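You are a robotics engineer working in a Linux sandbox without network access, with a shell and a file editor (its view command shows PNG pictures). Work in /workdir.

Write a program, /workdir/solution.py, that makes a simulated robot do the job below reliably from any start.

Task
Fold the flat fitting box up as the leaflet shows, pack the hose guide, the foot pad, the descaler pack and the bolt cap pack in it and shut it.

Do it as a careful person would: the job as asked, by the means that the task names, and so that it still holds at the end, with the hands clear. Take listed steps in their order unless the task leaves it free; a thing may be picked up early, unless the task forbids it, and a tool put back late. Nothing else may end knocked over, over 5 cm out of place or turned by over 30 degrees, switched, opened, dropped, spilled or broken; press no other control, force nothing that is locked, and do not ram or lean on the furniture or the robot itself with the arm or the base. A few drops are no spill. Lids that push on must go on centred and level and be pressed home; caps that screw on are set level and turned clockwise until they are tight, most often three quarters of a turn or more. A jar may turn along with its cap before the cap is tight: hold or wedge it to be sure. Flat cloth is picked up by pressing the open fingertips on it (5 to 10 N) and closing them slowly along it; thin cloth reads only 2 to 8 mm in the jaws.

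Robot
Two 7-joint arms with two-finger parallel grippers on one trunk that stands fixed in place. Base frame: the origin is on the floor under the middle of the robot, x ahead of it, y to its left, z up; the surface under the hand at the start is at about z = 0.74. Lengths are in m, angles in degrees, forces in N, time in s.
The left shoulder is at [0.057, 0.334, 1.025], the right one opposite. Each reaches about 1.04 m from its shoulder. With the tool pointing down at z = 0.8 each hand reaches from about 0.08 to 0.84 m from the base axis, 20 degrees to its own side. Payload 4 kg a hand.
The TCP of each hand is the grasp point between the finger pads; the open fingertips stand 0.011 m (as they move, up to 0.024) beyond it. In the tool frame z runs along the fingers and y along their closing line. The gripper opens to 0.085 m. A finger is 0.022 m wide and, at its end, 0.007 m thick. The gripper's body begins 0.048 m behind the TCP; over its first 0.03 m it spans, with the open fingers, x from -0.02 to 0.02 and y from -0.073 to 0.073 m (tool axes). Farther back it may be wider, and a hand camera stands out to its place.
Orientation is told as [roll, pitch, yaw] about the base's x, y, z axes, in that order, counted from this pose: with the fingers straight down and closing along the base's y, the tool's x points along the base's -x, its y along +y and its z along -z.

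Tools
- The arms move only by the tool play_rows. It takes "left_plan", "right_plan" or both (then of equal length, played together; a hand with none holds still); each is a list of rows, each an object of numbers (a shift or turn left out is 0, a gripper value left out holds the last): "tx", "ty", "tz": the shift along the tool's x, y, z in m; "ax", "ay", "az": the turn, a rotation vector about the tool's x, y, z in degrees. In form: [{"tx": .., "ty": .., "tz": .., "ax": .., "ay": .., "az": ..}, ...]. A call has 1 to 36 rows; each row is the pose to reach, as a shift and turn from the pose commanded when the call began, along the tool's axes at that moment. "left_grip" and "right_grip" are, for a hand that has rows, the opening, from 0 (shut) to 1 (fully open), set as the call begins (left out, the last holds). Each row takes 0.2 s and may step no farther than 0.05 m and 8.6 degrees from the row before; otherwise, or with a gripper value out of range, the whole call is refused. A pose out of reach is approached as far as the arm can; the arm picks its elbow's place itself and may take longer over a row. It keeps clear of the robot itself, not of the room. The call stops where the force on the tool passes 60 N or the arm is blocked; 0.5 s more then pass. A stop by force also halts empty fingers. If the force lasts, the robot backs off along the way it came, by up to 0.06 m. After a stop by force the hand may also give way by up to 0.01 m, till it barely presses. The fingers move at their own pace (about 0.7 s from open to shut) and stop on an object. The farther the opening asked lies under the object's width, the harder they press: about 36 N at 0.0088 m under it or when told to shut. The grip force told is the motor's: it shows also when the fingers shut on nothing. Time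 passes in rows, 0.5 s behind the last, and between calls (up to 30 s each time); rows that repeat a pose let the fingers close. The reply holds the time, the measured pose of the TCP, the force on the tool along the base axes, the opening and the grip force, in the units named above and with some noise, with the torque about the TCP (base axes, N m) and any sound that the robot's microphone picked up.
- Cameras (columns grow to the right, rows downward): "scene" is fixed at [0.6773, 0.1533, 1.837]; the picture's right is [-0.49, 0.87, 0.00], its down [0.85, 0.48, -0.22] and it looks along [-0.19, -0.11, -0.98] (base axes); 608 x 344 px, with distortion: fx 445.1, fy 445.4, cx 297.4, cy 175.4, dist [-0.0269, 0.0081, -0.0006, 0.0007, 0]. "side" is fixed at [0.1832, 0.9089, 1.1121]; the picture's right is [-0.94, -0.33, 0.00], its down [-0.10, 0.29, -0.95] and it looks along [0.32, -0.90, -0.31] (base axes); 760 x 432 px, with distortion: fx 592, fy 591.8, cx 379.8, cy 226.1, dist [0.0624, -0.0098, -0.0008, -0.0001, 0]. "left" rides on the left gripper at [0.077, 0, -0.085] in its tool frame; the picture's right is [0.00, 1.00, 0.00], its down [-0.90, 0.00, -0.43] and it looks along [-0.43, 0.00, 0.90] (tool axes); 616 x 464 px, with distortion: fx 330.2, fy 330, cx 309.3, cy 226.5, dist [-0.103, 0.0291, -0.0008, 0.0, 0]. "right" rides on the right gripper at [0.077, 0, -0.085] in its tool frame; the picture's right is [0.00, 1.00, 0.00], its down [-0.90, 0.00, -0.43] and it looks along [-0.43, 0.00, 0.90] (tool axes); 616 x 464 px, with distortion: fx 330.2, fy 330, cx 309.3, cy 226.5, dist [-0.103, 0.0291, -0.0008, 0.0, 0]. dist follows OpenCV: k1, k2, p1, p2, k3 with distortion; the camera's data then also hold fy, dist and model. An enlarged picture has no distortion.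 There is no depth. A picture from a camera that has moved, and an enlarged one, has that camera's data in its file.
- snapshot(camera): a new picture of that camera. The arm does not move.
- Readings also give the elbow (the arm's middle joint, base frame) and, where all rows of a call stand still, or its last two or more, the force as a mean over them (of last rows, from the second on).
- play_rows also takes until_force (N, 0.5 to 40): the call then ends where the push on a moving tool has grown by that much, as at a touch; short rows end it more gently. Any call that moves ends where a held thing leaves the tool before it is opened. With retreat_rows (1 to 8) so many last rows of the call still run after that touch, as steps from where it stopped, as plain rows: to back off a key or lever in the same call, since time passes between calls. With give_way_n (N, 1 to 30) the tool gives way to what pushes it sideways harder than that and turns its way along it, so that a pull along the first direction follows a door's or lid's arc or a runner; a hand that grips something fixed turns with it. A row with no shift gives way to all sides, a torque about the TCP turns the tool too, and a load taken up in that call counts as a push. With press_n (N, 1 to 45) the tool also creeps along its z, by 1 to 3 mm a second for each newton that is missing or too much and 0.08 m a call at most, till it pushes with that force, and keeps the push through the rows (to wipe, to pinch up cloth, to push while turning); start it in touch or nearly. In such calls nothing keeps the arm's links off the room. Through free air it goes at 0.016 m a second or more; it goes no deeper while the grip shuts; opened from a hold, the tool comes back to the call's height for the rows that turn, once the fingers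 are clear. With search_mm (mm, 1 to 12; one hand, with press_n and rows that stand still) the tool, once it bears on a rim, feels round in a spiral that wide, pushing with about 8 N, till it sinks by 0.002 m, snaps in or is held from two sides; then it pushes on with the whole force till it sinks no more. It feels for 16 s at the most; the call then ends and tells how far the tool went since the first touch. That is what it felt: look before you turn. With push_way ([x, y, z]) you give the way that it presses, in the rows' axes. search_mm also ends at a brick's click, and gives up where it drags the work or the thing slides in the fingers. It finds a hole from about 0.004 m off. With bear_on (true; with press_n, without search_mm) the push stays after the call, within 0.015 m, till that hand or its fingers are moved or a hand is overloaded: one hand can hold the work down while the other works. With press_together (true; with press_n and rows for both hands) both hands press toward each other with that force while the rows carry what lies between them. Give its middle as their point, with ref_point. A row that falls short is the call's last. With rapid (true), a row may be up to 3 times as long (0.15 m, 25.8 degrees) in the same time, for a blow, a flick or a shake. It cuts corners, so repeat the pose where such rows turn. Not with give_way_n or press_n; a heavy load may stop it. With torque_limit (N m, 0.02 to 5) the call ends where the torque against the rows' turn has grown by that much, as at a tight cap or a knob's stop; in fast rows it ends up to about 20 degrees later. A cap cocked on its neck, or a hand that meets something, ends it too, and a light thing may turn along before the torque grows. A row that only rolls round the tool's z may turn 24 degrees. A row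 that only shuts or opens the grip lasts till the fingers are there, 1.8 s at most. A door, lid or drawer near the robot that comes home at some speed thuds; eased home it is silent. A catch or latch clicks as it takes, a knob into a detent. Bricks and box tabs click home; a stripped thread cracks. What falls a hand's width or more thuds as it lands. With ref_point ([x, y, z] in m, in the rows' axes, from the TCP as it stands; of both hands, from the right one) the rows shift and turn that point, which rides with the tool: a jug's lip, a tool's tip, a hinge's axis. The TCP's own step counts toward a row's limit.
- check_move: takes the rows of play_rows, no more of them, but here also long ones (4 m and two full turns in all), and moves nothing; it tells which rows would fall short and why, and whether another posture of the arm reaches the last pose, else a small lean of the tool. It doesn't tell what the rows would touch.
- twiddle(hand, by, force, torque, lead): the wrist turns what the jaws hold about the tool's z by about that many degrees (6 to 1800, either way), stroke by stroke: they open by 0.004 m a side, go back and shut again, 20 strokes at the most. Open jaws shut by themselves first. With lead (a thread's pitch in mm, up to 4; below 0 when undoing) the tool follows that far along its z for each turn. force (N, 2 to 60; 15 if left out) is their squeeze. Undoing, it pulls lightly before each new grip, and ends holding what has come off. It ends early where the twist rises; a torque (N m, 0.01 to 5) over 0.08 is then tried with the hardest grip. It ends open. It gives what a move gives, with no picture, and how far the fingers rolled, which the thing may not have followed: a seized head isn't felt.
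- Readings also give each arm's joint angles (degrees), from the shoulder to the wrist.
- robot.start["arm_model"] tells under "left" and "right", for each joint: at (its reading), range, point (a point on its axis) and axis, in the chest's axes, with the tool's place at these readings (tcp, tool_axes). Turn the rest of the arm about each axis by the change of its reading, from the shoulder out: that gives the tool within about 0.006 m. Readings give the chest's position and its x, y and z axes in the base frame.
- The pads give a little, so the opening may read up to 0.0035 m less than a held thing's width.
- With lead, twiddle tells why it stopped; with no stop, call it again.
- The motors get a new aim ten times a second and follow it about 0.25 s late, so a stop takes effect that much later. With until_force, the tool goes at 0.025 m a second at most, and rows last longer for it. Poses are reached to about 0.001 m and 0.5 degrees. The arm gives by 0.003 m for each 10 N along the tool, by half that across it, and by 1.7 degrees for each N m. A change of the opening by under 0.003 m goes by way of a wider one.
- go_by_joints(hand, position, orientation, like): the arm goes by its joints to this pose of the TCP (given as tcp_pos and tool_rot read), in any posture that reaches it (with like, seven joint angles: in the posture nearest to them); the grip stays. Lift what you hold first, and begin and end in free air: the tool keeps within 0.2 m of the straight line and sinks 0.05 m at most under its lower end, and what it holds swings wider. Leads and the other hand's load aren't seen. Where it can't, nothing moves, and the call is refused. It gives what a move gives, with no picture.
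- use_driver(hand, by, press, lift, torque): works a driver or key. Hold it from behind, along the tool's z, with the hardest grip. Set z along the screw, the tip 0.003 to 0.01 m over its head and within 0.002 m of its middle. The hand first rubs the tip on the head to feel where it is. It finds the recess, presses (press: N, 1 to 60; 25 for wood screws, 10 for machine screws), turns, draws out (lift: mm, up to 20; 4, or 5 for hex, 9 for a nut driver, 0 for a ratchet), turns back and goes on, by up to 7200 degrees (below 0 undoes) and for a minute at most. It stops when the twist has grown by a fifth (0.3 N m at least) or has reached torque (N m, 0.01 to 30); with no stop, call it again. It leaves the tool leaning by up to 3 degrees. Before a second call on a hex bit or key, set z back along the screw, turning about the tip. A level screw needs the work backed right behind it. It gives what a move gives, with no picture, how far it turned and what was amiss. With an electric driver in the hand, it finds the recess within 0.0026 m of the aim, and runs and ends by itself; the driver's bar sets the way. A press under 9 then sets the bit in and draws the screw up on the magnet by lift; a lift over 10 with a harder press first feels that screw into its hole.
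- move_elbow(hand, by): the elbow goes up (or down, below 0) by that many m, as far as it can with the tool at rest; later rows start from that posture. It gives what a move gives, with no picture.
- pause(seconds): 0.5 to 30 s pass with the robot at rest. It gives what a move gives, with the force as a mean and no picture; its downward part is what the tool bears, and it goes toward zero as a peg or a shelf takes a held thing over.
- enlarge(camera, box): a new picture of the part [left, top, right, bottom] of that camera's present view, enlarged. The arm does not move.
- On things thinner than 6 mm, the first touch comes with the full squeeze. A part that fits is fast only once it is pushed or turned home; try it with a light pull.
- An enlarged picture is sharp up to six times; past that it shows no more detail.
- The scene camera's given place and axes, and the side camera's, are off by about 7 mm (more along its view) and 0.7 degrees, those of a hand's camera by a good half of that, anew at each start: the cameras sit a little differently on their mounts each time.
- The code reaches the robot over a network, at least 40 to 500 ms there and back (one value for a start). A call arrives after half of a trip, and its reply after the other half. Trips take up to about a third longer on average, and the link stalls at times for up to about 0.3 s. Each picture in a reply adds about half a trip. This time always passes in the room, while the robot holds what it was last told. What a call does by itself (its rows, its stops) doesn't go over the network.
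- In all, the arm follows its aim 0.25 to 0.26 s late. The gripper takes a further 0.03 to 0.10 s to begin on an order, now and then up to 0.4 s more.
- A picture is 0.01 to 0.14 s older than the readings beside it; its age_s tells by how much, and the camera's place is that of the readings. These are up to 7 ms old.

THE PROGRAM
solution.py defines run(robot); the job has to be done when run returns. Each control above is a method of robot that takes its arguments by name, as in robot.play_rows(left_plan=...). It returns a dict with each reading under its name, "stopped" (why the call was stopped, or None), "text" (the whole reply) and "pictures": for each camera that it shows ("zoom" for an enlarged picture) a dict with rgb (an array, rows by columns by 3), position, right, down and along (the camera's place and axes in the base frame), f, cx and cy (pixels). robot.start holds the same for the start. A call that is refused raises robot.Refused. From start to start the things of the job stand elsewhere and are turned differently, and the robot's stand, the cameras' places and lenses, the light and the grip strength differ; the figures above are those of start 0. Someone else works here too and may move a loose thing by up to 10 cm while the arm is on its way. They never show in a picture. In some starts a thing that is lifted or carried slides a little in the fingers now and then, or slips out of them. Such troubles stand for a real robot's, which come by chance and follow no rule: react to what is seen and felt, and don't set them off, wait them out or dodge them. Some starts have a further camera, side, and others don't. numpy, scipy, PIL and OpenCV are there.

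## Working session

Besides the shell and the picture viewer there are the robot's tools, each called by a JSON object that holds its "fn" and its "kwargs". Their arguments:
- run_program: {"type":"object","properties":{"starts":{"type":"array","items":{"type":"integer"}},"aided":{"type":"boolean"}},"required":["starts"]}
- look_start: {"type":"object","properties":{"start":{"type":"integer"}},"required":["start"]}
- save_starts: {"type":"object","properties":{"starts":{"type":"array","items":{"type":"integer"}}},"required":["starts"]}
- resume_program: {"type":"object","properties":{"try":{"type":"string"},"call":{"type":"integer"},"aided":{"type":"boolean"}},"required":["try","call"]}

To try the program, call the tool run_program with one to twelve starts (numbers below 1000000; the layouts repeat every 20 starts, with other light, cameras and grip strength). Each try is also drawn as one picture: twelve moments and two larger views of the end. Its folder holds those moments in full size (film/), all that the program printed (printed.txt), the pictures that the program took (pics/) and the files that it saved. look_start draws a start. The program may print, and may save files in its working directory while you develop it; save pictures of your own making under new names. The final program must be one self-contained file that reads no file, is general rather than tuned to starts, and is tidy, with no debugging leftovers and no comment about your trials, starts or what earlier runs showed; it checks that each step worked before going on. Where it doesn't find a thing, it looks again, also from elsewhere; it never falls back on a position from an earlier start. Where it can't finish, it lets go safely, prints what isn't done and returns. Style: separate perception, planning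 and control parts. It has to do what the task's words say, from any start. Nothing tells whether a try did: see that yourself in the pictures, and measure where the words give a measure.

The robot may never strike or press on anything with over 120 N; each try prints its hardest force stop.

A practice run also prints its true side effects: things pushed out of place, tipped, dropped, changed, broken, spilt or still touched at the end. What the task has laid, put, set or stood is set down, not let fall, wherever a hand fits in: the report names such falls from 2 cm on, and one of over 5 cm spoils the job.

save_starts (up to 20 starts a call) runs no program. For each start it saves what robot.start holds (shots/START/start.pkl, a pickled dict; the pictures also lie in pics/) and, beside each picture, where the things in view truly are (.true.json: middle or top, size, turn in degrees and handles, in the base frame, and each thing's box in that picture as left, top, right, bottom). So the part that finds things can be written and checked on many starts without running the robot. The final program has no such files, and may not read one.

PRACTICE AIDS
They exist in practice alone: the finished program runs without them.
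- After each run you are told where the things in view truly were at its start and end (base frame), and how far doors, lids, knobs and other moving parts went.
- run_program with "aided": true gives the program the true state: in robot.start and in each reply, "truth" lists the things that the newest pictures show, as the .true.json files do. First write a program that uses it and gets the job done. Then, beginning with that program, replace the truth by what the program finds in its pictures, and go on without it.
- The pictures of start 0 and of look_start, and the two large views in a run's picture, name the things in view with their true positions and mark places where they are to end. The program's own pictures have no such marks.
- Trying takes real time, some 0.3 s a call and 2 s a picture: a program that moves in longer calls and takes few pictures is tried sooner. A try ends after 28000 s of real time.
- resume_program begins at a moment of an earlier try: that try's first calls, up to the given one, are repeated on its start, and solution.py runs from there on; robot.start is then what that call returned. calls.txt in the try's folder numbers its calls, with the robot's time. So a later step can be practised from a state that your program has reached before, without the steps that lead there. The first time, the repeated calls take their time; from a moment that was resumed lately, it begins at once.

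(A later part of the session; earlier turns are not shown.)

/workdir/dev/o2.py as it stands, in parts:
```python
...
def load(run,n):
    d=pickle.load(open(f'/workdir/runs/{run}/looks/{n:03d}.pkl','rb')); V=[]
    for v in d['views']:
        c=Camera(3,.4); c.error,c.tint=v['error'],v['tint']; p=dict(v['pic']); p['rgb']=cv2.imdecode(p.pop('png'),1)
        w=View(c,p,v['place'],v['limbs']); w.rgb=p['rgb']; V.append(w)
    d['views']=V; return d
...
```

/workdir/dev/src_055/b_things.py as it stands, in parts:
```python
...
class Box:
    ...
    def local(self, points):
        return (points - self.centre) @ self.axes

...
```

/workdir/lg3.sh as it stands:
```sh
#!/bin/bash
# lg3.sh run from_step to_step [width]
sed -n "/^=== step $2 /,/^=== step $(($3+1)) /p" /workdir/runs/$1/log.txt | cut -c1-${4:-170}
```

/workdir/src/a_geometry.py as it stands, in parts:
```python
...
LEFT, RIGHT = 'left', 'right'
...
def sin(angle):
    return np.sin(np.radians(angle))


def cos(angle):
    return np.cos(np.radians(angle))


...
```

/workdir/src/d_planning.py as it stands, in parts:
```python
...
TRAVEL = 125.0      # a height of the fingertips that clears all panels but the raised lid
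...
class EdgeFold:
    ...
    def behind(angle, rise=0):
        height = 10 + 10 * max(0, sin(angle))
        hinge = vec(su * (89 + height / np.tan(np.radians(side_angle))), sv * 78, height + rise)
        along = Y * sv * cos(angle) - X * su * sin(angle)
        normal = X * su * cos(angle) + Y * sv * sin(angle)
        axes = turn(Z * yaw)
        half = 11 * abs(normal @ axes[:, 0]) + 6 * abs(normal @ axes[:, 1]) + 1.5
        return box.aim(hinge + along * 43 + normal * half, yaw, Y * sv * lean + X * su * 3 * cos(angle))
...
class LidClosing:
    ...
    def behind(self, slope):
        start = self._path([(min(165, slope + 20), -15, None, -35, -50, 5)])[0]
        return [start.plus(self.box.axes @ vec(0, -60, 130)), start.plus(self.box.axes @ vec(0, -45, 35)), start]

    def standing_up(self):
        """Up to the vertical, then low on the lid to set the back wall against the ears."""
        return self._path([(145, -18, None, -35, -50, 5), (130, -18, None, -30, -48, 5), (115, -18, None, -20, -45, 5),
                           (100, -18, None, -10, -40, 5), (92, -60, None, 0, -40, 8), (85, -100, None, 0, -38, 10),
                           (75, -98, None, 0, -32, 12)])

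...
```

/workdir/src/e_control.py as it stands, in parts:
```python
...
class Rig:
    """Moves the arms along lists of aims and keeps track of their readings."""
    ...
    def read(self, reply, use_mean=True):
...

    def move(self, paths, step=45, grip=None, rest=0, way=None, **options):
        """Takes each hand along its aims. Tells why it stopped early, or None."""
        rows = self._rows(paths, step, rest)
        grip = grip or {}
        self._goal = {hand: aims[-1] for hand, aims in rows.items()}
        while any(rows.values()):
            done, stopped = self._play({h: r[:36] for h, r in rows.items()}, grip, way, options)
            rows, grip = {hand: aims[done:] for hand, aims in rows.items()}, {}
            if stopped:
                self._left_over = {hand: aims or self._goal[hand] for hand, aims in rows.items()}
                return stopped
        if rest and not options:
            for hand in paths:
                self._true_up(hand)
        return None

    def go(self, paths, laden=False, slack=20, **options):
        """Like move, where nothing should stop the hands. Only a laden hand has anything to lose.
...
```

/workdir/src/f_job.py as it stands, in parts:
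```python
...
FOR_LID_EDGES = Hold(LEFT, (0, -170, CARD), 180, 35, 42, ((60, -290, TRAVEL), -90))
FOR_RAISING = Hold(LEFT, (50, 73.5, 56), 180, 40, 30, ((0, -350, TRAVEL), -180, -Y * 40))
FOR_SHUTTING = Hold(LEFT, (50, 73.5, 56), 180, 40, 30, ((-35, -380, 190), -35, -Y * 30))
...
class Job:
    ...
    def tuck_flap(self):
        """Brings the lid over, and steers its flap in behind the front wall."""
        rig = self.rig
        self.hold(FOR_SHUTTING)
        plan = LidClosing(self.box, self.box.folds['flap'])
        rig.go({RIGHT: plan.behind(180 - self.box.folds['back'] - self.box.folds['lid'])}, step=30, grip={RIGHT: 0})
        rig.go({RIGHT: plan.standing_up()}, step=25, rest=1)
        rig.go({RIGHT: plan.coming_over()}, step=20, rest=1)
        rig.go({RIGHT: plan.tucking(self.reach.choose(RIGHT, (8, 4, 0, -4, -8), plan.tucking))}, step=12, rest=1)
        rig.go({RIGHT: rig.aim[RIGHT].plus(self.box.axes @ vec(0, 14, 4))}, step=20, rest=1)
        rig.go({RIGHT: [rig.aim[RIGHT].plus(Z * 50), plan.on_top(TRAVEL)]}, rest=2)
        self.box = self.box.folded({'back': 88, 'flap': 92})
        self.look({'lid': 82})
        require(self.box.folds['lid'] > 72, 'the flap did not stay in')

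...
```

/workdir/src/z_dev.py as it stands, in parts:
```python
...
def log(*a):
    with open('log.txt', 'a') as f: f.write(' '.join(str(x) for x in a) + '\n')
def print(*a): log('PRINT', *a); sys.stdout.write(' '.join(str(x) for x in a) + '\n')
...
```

```bash
cd /workdir; ./lg3.sh 058_start111 11 11 200; ./lg3.sh 058_start111 16 16 200; grep -E "LIMIT|ELBOW" runs/058_start111/log.txt | cut -c1-200
```

```text
=== step 11 raise the lid after call 239
240 411s rise:1289 | l [1.7 -169.6 28.1] F[0.1 -0. 0.2] w0 SHORT 7 1
241 412s rise:1290 | l [2.3 -170.3 125.2] F[-0.6 -0.1 -0.6] w0
242 415s hold:1269 | l [47.8 73. 127.8] F[-0. 0.3 -0.2] w0 | r [0.3 -349.7 125.4] F[-0.1 0. 0.2] w0 ELBOW [-166. -650. 634.]
  LOOK 0 hold:1270 [437.3 211.9 749.6] -1.5 ag 1.00 | err [1.3 -0.1 0.6] -0.5 tilt 0 ridge=79 inner=100
246 417s hold:1273 | l [52.7 75.1 66. ] F[-0.1 0.4 0. ] w0
247 419s hold:1275 | l [52.1 73.9 57.2] F[-4.8 0.1 29.1] w0
248 421s hold:1276 | l [52.1 74. 57.2] F[0.9 0.2 29.6] w0
  LOOK 1 hold:1277 [437.4 211.7 749.6] -1.5 ag 0.99 | err [1.4 -0.3 0.6] -0.5 tilt 0 ridge=79 inner=100
     CHECK right hand would fall short: row 11 (row 11: joint 6 at its end (1 is at the shoulder); short by 0.025 m and 0.0 degrees; another posture of the arm r
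     CHECK right hand would fall short: row 11 (row 11: joint 6 at its end (1 is at the shoulder); short by 0.017 m and 0.0 degrees; another posture of the arm r
256 424s raise_lid:1467 | r [-41.9 -345.3 96.1] F[0.1 0.2 -0.5] w26
257 426s raise_lid:1468 | r [-40.3 -295.5 20.2] F[1. 0.2 0.2] w26
258 428s raise_lid:1470 | r [-41. -298.1 19.7] F[-0.2 -3.1 -0. ] w3
259 433s raise_lid:1471 | r [-41.1 -110.3 222.5] F[-1.2 -0.4 2.4] w3
261 440s raise_lid:1473 | r [-39.7 -255.7 124.3] F[0.7 -1.8 0.3] w3
262 442s raise_lid:1474 | r [-39.6 -255.5 124.7] F[0.2 -0.2 -0.1] w60
263 445s raise_lid:1476 | r [-0.8 -376.8 190.2] F[0.1 -0. 0.3] w60
264 446s rise:1289 | l [52.3 73.3 80.9] F[0.1 0.2 0.4] w0 SHORT 6 0
265 447s rise:1290 | l [53.9 74. 125.5] F[0.2 0.9 -0.2] w0
  LOOK 2 raise_lid:1480 [437. 211.6 749.6] -1.2 ag 0.95 back=28 lid=0 flap=59 | err [1. 0.6 0.6] -0.2 tilt 0 ridge=80 inner=99 flap=58
=== step 12 pack the hose guide after call 268
=== step 16 shut the lid after call 343
344 563s hold:1269 | l [48.2 74. 124.5] F[0.1 -0.1 -0.1] w0 | r [-35. -377.5 191.3] F[-0. -0.5 0.2] w45
  LOOK 15 hold:1270 [436. 211.8 749.6] -1.3 ag 0.95 | err [1. 0.8 0.6] -0.3 tilt 0 ridge=80 inner=99
348 565s hold:1273 | l [49.1 75.2 66.8] F[0.4 -0.2 0.2] w0
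349 567s hold:1275 | l [49. 74.4 57.3] F[-3. 0.3 29.2] w0
350 569s hold:1276 | l [49. 74.6 57.3] F[0.2 0.7 30.6] w0
  LOOK 16 hold:1277 [436.1 212. 749.6] -1.3 ag 0.96 | err [1.1 1. 0.6] -0.3 tilt 0 ridge=80 inner=99
354 572s tuck_flap:1504 | r [-33.1 -271.5 31.1] F[-0.2 -0. 0.7] w0 LIMIT [-34.4 68. -56. 131.7 -1.8 -6.9 151.4] ELBOW [-45. -769. 437.]
355 576s tuck_flap:1505 | r [-34.4 -75.8 105.9] F[0.1 -2.4 0.3] w0 LIMIT [32.3 33.4 -21. 112.4 -6.4 4. 138.4]
356 579s tuck_flap:1506 | r [-34.6 18.8 156.6] F[0.3 -0.2 0.6] w0
362 583s tuck_flap:1507 | r [-35.3 77.3 65. ] F[-1. 5.4 4.8] w0
363 584s tuck_flap:1508 | r [-32.6 87.5 64.7] F[0.6 0.2 0.3] w0
     >> right hand out of reach, approached as far as the arm can: row 2 (row 2: the arm would meet the other arm; short by 0.022 m and 0.0 degrees)
364 586s tuck_flap:1509 | r [-31.9 86.8 94. ] F[-0.2 -1.3 0.3] w0 SHORT 56 8
365 587s tuck_flap:1509 | r [-36.5 45.7 122.6] F[-0.1 -0.3 0.1] w0
  LOOK 17 tuck_flap:1511 [436.4 211.4 749.6] -1.4 ag 0.93 lid=84 | err [1.4 0.4 0.6] -0.4 tilt 0 ridge=81 inner=98 lid=82
369 591s shut_lid:1488 | r [-35.5 46.6 78.3] F[-0.2 0.3 0.5] w0
370 594s shut_lid:1490 | l [49.9 123.5 133.7] F[-0.3 0.4 0.5] w0 SHORT 7 1
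371 596s shut_lid:1492 | r [-35.1 44. 62. ] F[-0.1 0.1 0.5] w0
372 597s shut_lid:1493 | r [-36.6 45.9 126.6] F[0.1 -0.1 -0.7] w0
373 603s shut_lid:1494 | l [0. 192.5 159.2] F[-0.2 -0.3 -0.1] w0 | r [-0.2 -189.1 159.5] F[-0.1 0. 0.2] w0
  LOOK 18 shut_lid:1496 [435.4 210.9 749.6] -1.3 ag 0.99 lid=95 | err [0.4 -0.1 0.6] -0.3 tilt 0 ridge=81 inner=98 lid=92
PRINT DONE
242 415s hold:1269 | l [47.8 73. 127.8] F[-0. 0.3 -0.2] w0 | r [0.3 -349.7 125.4] F[-0.1 0. 0.2] w0 ELBOW [-166. -650. 634.]
354 572s tuck_flap:1504 | r [-33.1 -271.5 31.1] F[-0.2 -0. 0.7] w0 LIMIT [-34.4 68. -56. 131.7 -1.8 -6.9 151.4] ELBOW [-45. -769. 437.]
355 576s tuck_flap:1505 | r [-34.4 -75.8 105.9] F[0.1 -2.4 0.3] w0 LIMIT [32.3 33.4 -21. 112.4 -6.4 4. 138.4]
```

```bash
cd /workdir; cat > dev/t11.py <<'E'
import pickle, json, glob, numpy as np, cv2
np.set_printoptions(suppress=True, precision=0, linewidth=200)
px = {11: [(10,236),(130,214)], 4: [(1205-608,480-344),(1160-608,505-344)], 2: [(1210-608,770-688),(1150-608,805-688)]}
out=[]
for k in range(20):
    T = {}
    for f in glob.glob(f'shots/{k}/pics/*.true.json'):
        j = json.load(open(f)); j = j if isinstance(j, list) else j.get('things', j)
        for t in j: T[t['name']] = t
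    b, kb = T['flat fitting box'], T.get('fitting box kit board')
    print(k, np.array(b['centre'][:2])*1000, b['yaw'], kb and (np.array(kb['centre'][:2])*1000, kb['yaw']), [n for n in T if 'rack' in n])
    if k in px:
        c = json.load(open(glob.glob(f'shots/{k}/pics/*scene.json')[0])); im = cv2.imread(glob.glob(f'shots/{k}/pics/*scene.png')[0]); s = im.shape[1]/608
        R = np.c_[c['right'], c['down'], c['along']]; p = np.array(c['position'])*1000
        for u,v in px[k]:
            d = R @ np.array([(u*s-c['cx'])/c['f'], (v*im.shape[0]/344-c['cy'])/c['f'], 1])
            for z in (1100, 750, 400):
                q = p + d*(z-p[2])/d[2]; a = np.radians(kb['yaw']+90); r = q[:2]-np.array(kb['centre'][:2])*1000
                print('    z', z, q, 'board frame', np.array([r[0]*np.cos(a)+r[1]*np.sin(a), -r[0]*np.sin(a)+r[1]*np.cos(a)]))
E
python3 dev/t11.py
```

```text
0 [544. 112.] -177.0 None []
1 [550.  99.] -180.0 (array([640.,  31.]), -90.0) []
2 [592. 107.] 176.0 None []Traceback (most recent call last):
  File "/workdir/dev/t11.py", line 18, in <module>
    q = p + d*(z-p[2])/d[2]; a = np.radians(kb['yaw']+90); r = q[:2]-np.array(kb['centre'][:2])*1000
                                            ~~^^^^^^^
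TypeError: 'NoneType' object is not subscriptable
```

View /workdir/shots/11/pics/000_side.png

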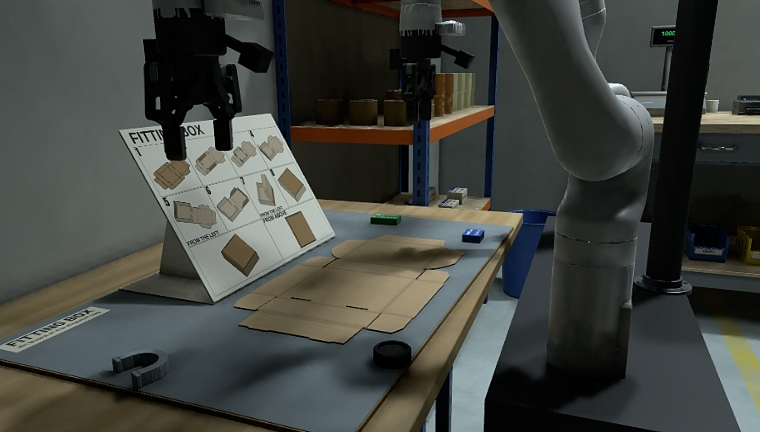

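```bash
cd /workdir; cat > dev/t11.py <<'E'
import json, glob, numpy as np, cv2
np.set_printoptions(suppress=True, precision=0, linewidth=200)
def ray(k, cam, u, v, w=None, h=None):
    c = json.load(open(glob.glob(f'shots/{k}/pics/*{cam}.json')[0])); im = cv2.imread(glob.glob(f'shots/{k}/pics/*{cam}.png')[0])
    if w: u, v = u*im.shape[1]/w, v*im.shape[0]/h
    R = np.c_[c['right'], c['down'], c['along']]
    return np.array(c['position'])*1000, R @ np.array([(u-c['cx'])/c['f'], (v-c['cy'])/c['f'], 1])
def meet(a, b):
    (p,d),(q,e) = a,b; t = np.linalg.solve(np.c_[d[:2],-e[:2]], (q-p)[:2]); return p+t[0]*d
print('11 post', meet(ray(11,'side',420,160), ray(11,'scene',60,228,608,344)))
for k,(u,v) in {4:(1185-608,492-344), 2:(1185-608,785-688)}.items():
    p,d = ray(k,'scene',u,v,608,344); print(k, [p+d*(z-p[2])/d[2] for z in (1100,750,400)])
ims=[]
for k in (10,15,6,9,2,4):
    f = glob.glob(f'shots/{k}/pics/*side.png')
    print(k, bool(f))
    if f: ims.append(cv2.resize(cv2.imread(f[0]), (608,344)))
while len(ims)%2: ims.append(0*ims[0])
cv2.imwrite('pics/m.png', np.vstack([np.hstack(ims[i:i+2]) for i in range(0,len(ims),2)]))
E
python3 dev/t11.py
```

```text
11 post [ 568. -722.  838.]
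4 [array([ 687., -491., 1100.]), array([ 938., -663.,  750.]), array([1190., -835.,  400.])]
2 [array([ 561., -494., 1100.]), array([ 753., -750.,  750.]), array([  945., -1006.,   400.])]
10 True
15 True
6 True
9 True
2 True
4 True
```

View /workdir/pics/m.png

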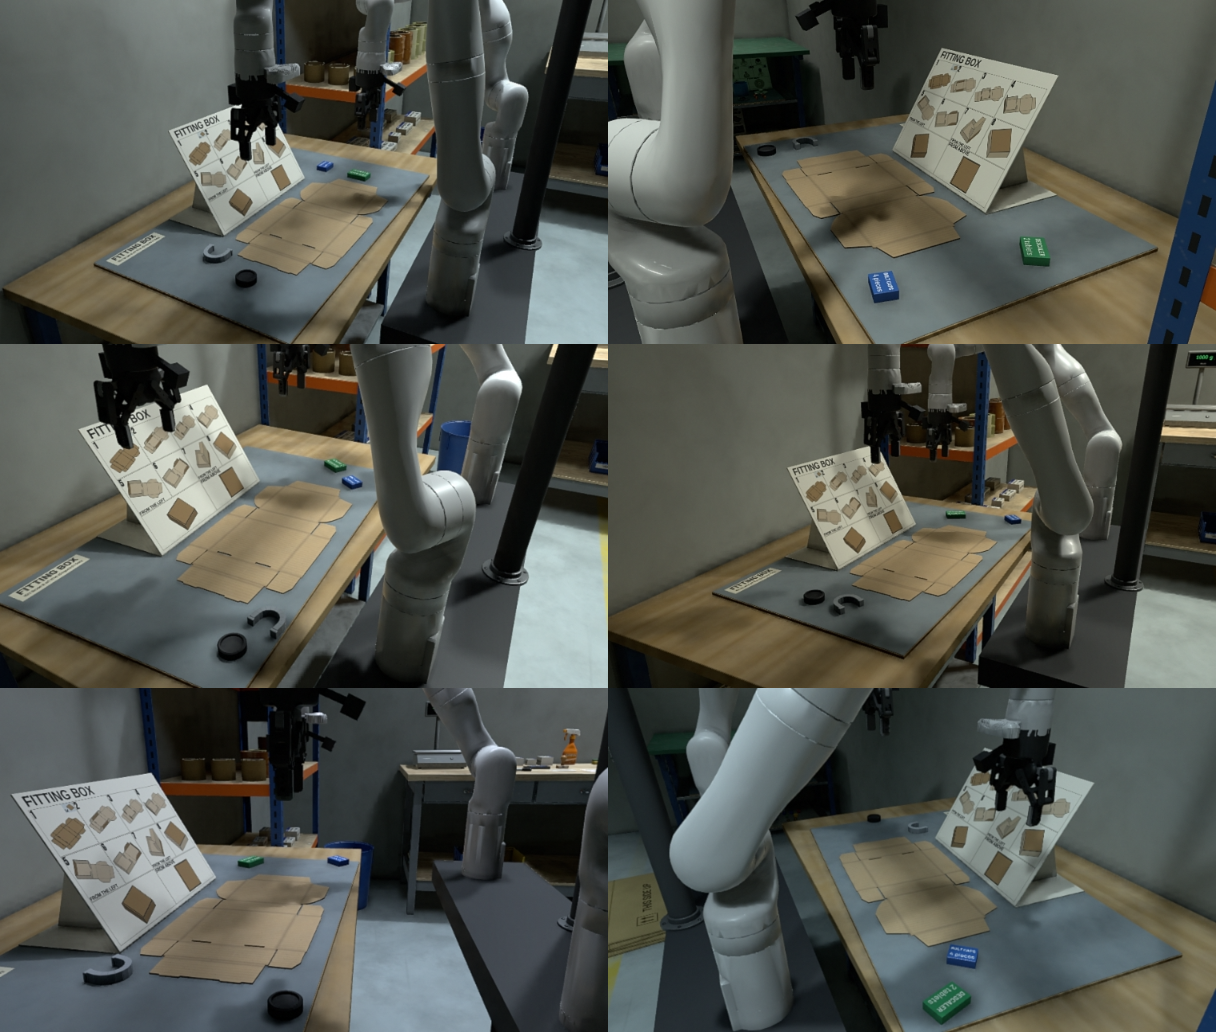

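```bash
cd /workdir; python3 - <<'E'
def sub(f, a, b):
    s = open(f).read(); assert s.count(a) == 1, (f, a, s.count(a)); open(f, 'w').write(s.replace(a, b))
C='src/e_control.py'; J='src/f_job.py'
sub(C, "    def move(self, paths", '''    def lift_elbow(self, hand):
        self.read(self.robot.move_elbow(hand=hand, by=0.3))

    def move(self, paths''')
sub(J, "        rig.go({RIGHT: plan.behind(180 - self.box.folds['back'] - self.box.folds['lid'])}, step=30, grip={RIGHT: 0})\n",
"""        above, *way = plan.behind(180 - self.box.folds['back'] - self.box.folds['lid'])
        rig.lift_elbow(RIGHT)
        rig.go({RIGHT: above}, grip={RIGHT: 0})
        rig.lift_elbow(RIGHT)
        rig.go({RIGHT: way}, step=30)
""")
E
cat > hack.py <<'E'
_rd = Rig.read
def _read(s, reply, use_mean=True):
    r = _rd(s, reply, use_mean); log('        J', s.joints[RIGHT], 'elbow', np.round(JOB.box.local(s.elbow[RIGHT]))); return r
Rig.read = _read
E
./mka.sh; echo "058_start111 16" > resume.txt
```

```text
(no output)
```

{"fn": "resume_program", "kwargs": {"try": "058_start111", "call": 343, "aided": true}}

```text
start 111: the program ran to its end; ended at 610 s after 36 calls; force stops 0; side effects: none; picture: runs/059_start111/film.png
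truly, at the start (base frame, m): flat fitting box middle [0.434, 0.205, 0.75], turned 177.0 degrees; hose guide middle [0.56, 0.542, 0.757], turned 155.0 degrees; flat fitting box inside top [0.434, 0.203, 0.752], turned 177.0 degrees; foot pad middle [0.286, 0.421, 0.757], turned -130.0 degrees; descaler pack middle [0.523, -0.242, 0.757], turned -177.0 degrees; bolt cap pack middle [0.296, -0.159, 0.757], turned -91.0 degrees; flat fitting box lid middle [0.423, -0.006, 0.75], turned to 0.0 degrees (shut 90.0, open 0.0); flat fitting box right lid wing middle [0.318, -0.004, 0.75], turned to 0.0 degrees (shut 90.0, open 0.0); flat fitting box lid flap middle [0.418, -0.104, 0.75], turned to 0.0 degrees (shut 90.0, open 0.0); flat fitting box back wall middle [0.429, 0.097, 0.75], turned to -0.0 degrees (shut 90.0, open 0.0); flat fitting box right back ear middle [0.313, 0.103, 0.75], turned to 0.0 degrees (shut 90.0, open 0.0); flat fitting box left lid wing middle [0.528, -0.015, 0.75], turned to 0.0 degrees (shut 90.0, open 0.0); flat fitting box left back ear middle [0.544, 0.092, 0.75], turned to 0.0 degrees (shut 90.0, open 0.0); flat fitting box inner wall middle [0.443, 0.372, 0.75], turned to -0.0 degrees (shut 90.0, open 0.0); fitting box kit board middle [0.521, 0.132, 0.744], turned -93.0 degrees; flat fitting box wall top middle [0.441, 0.343, 0.75], turned to -0.0 degrees (shut 90.0, open 0.0)
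truly, at the end (base frame, m): flat fitting box middle [0.435, 0.211, 0.75], turned 179.0 degrees; hose guide middle [0.463, 0.244, 0.76], turned 179.0 degrees; foot pad middle [0.467, 0.18, 0.76], turned -145.0 degrees; descaler pack middle [0.399, 0.182, 0.76], turned -91.0 degrees; bolt cap pack middle [0.396, 0.245, 0.76], turned -91.0 degrees; flat fitting box wall top middle [0.436, 0.29, 0.804], turned to 80.6 degrees (shut 90.0, open 0.0); flat fitting box back wall middle [0.433, 0.128, 0.777], turned to 87.6 degrees (shut 90.0, open 0.0); flat fitting box front wall middle [0.436, 0.293, 0.777], turned to 89.5 degrees (shut 90.0, open 0.0); flat fitting box lid flap middle [0.436, 0.281, 0.783], turned to 88.0 degrees (shut 90.0, open 0.0); flat fitting box inner wall middle [0.436, 0.286, 0.778], turned to 98.5 degrees (shut 90.0, open 0.0); flat fitting box left back ear middle [0.493, 0.131, 0.777], turned to 89.6 degrees (shut 90.0, open 0.0); flat fitting box right back ear middle [0.373, 0.134, 0.777], turned to 89.6 degrees (shut 90.0, open 0.0); flat fitting box left front ear middle [0.496, 0.288, 0.777], turned to 89.6 degrees (shut 90.0, open 0.0); flat fitting box lid middle [0.435, 0.204, 0.804], turned to 91.7 degrees (shut 90.0, open 0.0); fitting box kit board middle [0.521, 0.132, 0.744], turned -93.0 degrees; flat fitting box left lid wing middle [0.519, 0.206, 0.784], turned to 89.7 degrees (shut 90.0, open 0.0)
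truly, parts that move: flat fitting box lid turns from 90 (shut) to 0 (open) degrees: 0 at the start, -0.5 to 91.7 on the way, 91.7 at the end; flat fitting box right lid wing turns from 90 (shut) to 0 (open) degrees: 0 at the start, 0 to 89.8 on the way, 89.2 at the end; flat fitting box lid flap turns from 90 (shut) to 0 (open) degrees: 0 at the start, 0 to 97.1 on the way, 88 at the end; flat fitting box back wall turns from 90 (shut) to 0 (open) degrees: -0 at the start, -0.2 to 90.5 on the way, 87.6 at the end; flat fitting box right back ear turns from 90 (shut) to 0 (open) degrees: 0 at the start, 0 to 92.6 on the way, 89.6 at the end; flat fitting box left lid wing turns from 90 (shut) to 0 (open) degrees: 0 at the start, 0 to 90.7 on the way, 89.7 at the end; flat fitting box left back ear turns from 90 (shut) to 0 (open) degrees: 0 at the start, 0 to 91.6 on the way, 89.6 at the end; flat fitting box inner wall turns from 90 (shut) to 0 (open) degrees: -0 at the start, -0 to 99.8 on the way, 98.5 at the end
DONE
```

```bash
cd /workdir; cut -c1-170 runs/059_start111/log.txt
```

```text
=== step 16 shut the lid after call 343
        J [-43.   21.4 -54.7 116.8 -16.9  46.1 146.6] elbow [-262. -654.  669.]
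344 563s hold:1272 | l [48.7 74.4 124.9] F[0.2 -0.2 0.2] w0 | r [-34.4 -377.5 191.4] F[-0. -0.6 0.3] w45
  LOOK 0 hold:1273 [435.9 211.9 749.6] -1.2 ag 0.95 | err [0.9 0.9 0.6] -0.2 tilt 0 ridge=80 inner=99
        J [-43.   21.4 -54.7 116.8 -16.9  46.1 146.5] elbow [-259. -656.  669.]
348 565s hold:1276 | l [48.8 75.2 66. ] F[0.4 0. 0.1] w0
        J [-43.   21.4 -54.7 116.8 -16.9  46.1 146.5] elbow [-259. -656.  669.]
349 567s hold:1278 | l [49. 74.4 56.9] F[-3.5 -0.5 31. ] w0
        J [-43.   21.4 -54.7 116.8 -16.9  46.1 146.5] elbow [-259. -656.  669.]
350 568s hold:1279 | l [49. 74.4 56.9] F[1. 0.3 29.8] w0
  LOOK 1 hold:1280 [436.2 211.9 749.6] -1.3 ag 0.96 | err [1.2 0.9 0.6] -0.3 tilt 0 ridge=80 inner=99
     >> right hand out of reach, approached as far as the arm can: row 1
        J [-18.1  14.3 -21.2 117.6 -32.3  51.7 162.6] elbow [-270. -585.  683.]
        J [-50.8  41.3 -62.4 129.5 -36.   23.6 174.8] elbow [-192. -760.  597.]
355 573s tuck_flap:1509 | r [-36. -331.1 163.2] F[-0.6 0.5 -0.1] w0 LIMIT [-50.8 41.3 -62.4 129.5 -36. 23.6 174.8] ELBOW [-192. -760. 597.]
     >> right hand out of reach, approached as far as the arm can: row 1
        J [-50.8  41.5 -62.4 129.5 -36.1  23.4 175. ] elbow [-190. -764.  596.]
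        J [-34.8  68.2 -56.6 132.1  -5.   -7.4 154.6] elbow [ -46. -772.  437.]
357 576s tuck_flap:1511 | r [-34.4 -271.5 32.6] F[-0.5 0.5 0.2] w0 LIMIT [-34.8 68.2 -56.6 132.1 -5. -7.4 154.6] ELBOW [-46. -772. 437.]
        J [ 31.8  33.1 -21.4 113.1  -4.1   3.3 136.2] elbow [-170. -429.  627.]
358 580s tuck_flap:1512 | r [-34.5 -78. 107.3] F[-0.2 -0.4 -1.2] w0 LIMIT [31.8 33.1 -21.4 113.1 -4.1 3.3 136.2]
        J [ 83.1  47.1  21.4  67.2  15.2  58.4 102. ] elbow [-328. -243.  561.]
359 584s tuck_flap:1513 | r [-36.9 19.7 157.9] F[-1.3 0.4 0.3] w0
        J [79.4 67.9  8.6 41.4 29.7 73.5 93.3] elbow [-295. -165.  434.]
365 588s tuck_flap:1514 | r [-33. 78.4 64.7] F[1.3 1.5 3.5] w0
        J [79.  70.4  8.3 34.8 29.2 77.2 95.3] elbow [-292. -161.  415.]
366 590s tuck_flap:1515 | r [-32.2 91.4 68.1] F[-0.5 0.3 0.7] w0
     >> right hand out of reach, approached as far as the arm can: row 2 (row 2: the arm would meet the other arm; short by 0.024 m and 0.0 degrees)
        J [79.  68.9  8.1 33.8 29.2 79.2 96.7] elbow [-292. -162.  424.]
367 592s tuck_flap:1516 | r [-32.7 90.8 91.1] F[0.3 0.6 0.5] w0 SHORT 61 8
        J [79.4 51.2  8.4 65.2 32.2 58.9 88.3] elbow [-306. -229.  538.]
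368 594s tuck_flap:1516 | r [-35.5 44.3 126.7] F[0.1 -0.2 -0.2] w0
  LOOK 2 tuck_flap:1518 [436. 210.9 749.6] -1.3 ag 0.95 lid=96 | err [1. -0.1 0.6] -0.3 tilt 0 ridge=81 inner=98 lid=79
        J [79.7 54.8  8.9 67.7 33.6 53.8 84.4] elbow [-304. -207.  520.]
372 598s shut_lid:1491 | r [-34.5 44.4 76.7] F[0.4 0.1 0.2] w0
        J [79.6 54.8  8.9 67.7 33.5 53.9 84.5] elbow [-304. -207.  520.]
373 601s shut_lid:1493 | l [48.8 124.6 132.3] F[-0.2 0.1 0.1] w0
        J [79.8 56.   9.1 67.9 33.8 52.7 83.5] elbow [-304. -205.  512.]
374 602s shut_lid:1495 | r [-35. 45.3 63.6] F[0.3 0.2 0.7] w0
        J [79.6 51.5  8.9 64.9 31.7 58.7 88.7] elbow [-306. -222.  535.]
375 604s shut_lid:1496 | r [-34.6 47. 124.5] F[0.9 0.7 -0.9] w0
        J [ 64.6  36.2  36.7  83.  -22.6  68.5 -26. ] elbow [-254. -322.  613.]
376 609s shut_lid:1497 | l [-0.5 190.6 160.2] F[-0.3 0. -0.1] w0 | r [1.6 -188.1 160.1] F[-0.3 -0.2 0.3] w0
  LOOK 3 shut_lid:1499 [435.3 210.9 749.6] -1.3 ag 0.99 lid=94 | err [0.3 -0.1 0.6] -0.3 tilt 0 ridge=81 inner=98 lid=92
PRINT DONE
```

```bash
cd /workdir; python3 - <<'E'
def sub(f, a, b):
    s = open(f).read(); assert s.count(a) == 1, (f, a, s.count(a)); open(f, 'w').write(s.replace(a, b))
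C='src/e_control.py'; J='src/f_job.py'; P='src/d_planning.py'
sub(C, '''    def lift_elbow(self, hand):
        self.read(self.robot.move_elbow(hand=hand, by=0.3))

''', '')
sub(J, """        above, *way = plan.behind(180 - self.box.folds['back'] - self.box.folds['lid'])
        rig.lift_elbow(RIGHT)
        rig.go({RIGHT: above}, grip={RIGHT: 0})
        rig.lift_elbow(RIGHT)
        rig.go({RIGHT: way}, step=30)
""", "        rig.go({RIGHT: plan.behind(180 - self.box.folds['back'] - self.box.folds['lid'])}, step=30, grip={RIGHT: 0})\n")
sub(P, "[(min(165, slope + 20), -15, None, -35, -50, 5)]", "[(min(165, slope + 14), -15, None, -35, -40, 7)]")
sub(P, "[(145, -18, None, -35, -50, 5), (130, -18, None, -30, -48, 5), (115, -18, None, -20, -45, 5),",
       "[(145, -18, None, -35, -40, 7), (130, -18, None, -30, -40, 7), (115, -18, None, -20, -40, 5),")
sub(J, "((0, -350, TRAVEL), -180, -Y * 40))", "((0, -340, TRAVEL), -180, -Y * 32))")
E
rm -f hack.py resume.txt; ./mka.sh
```

```text
(no output)
```

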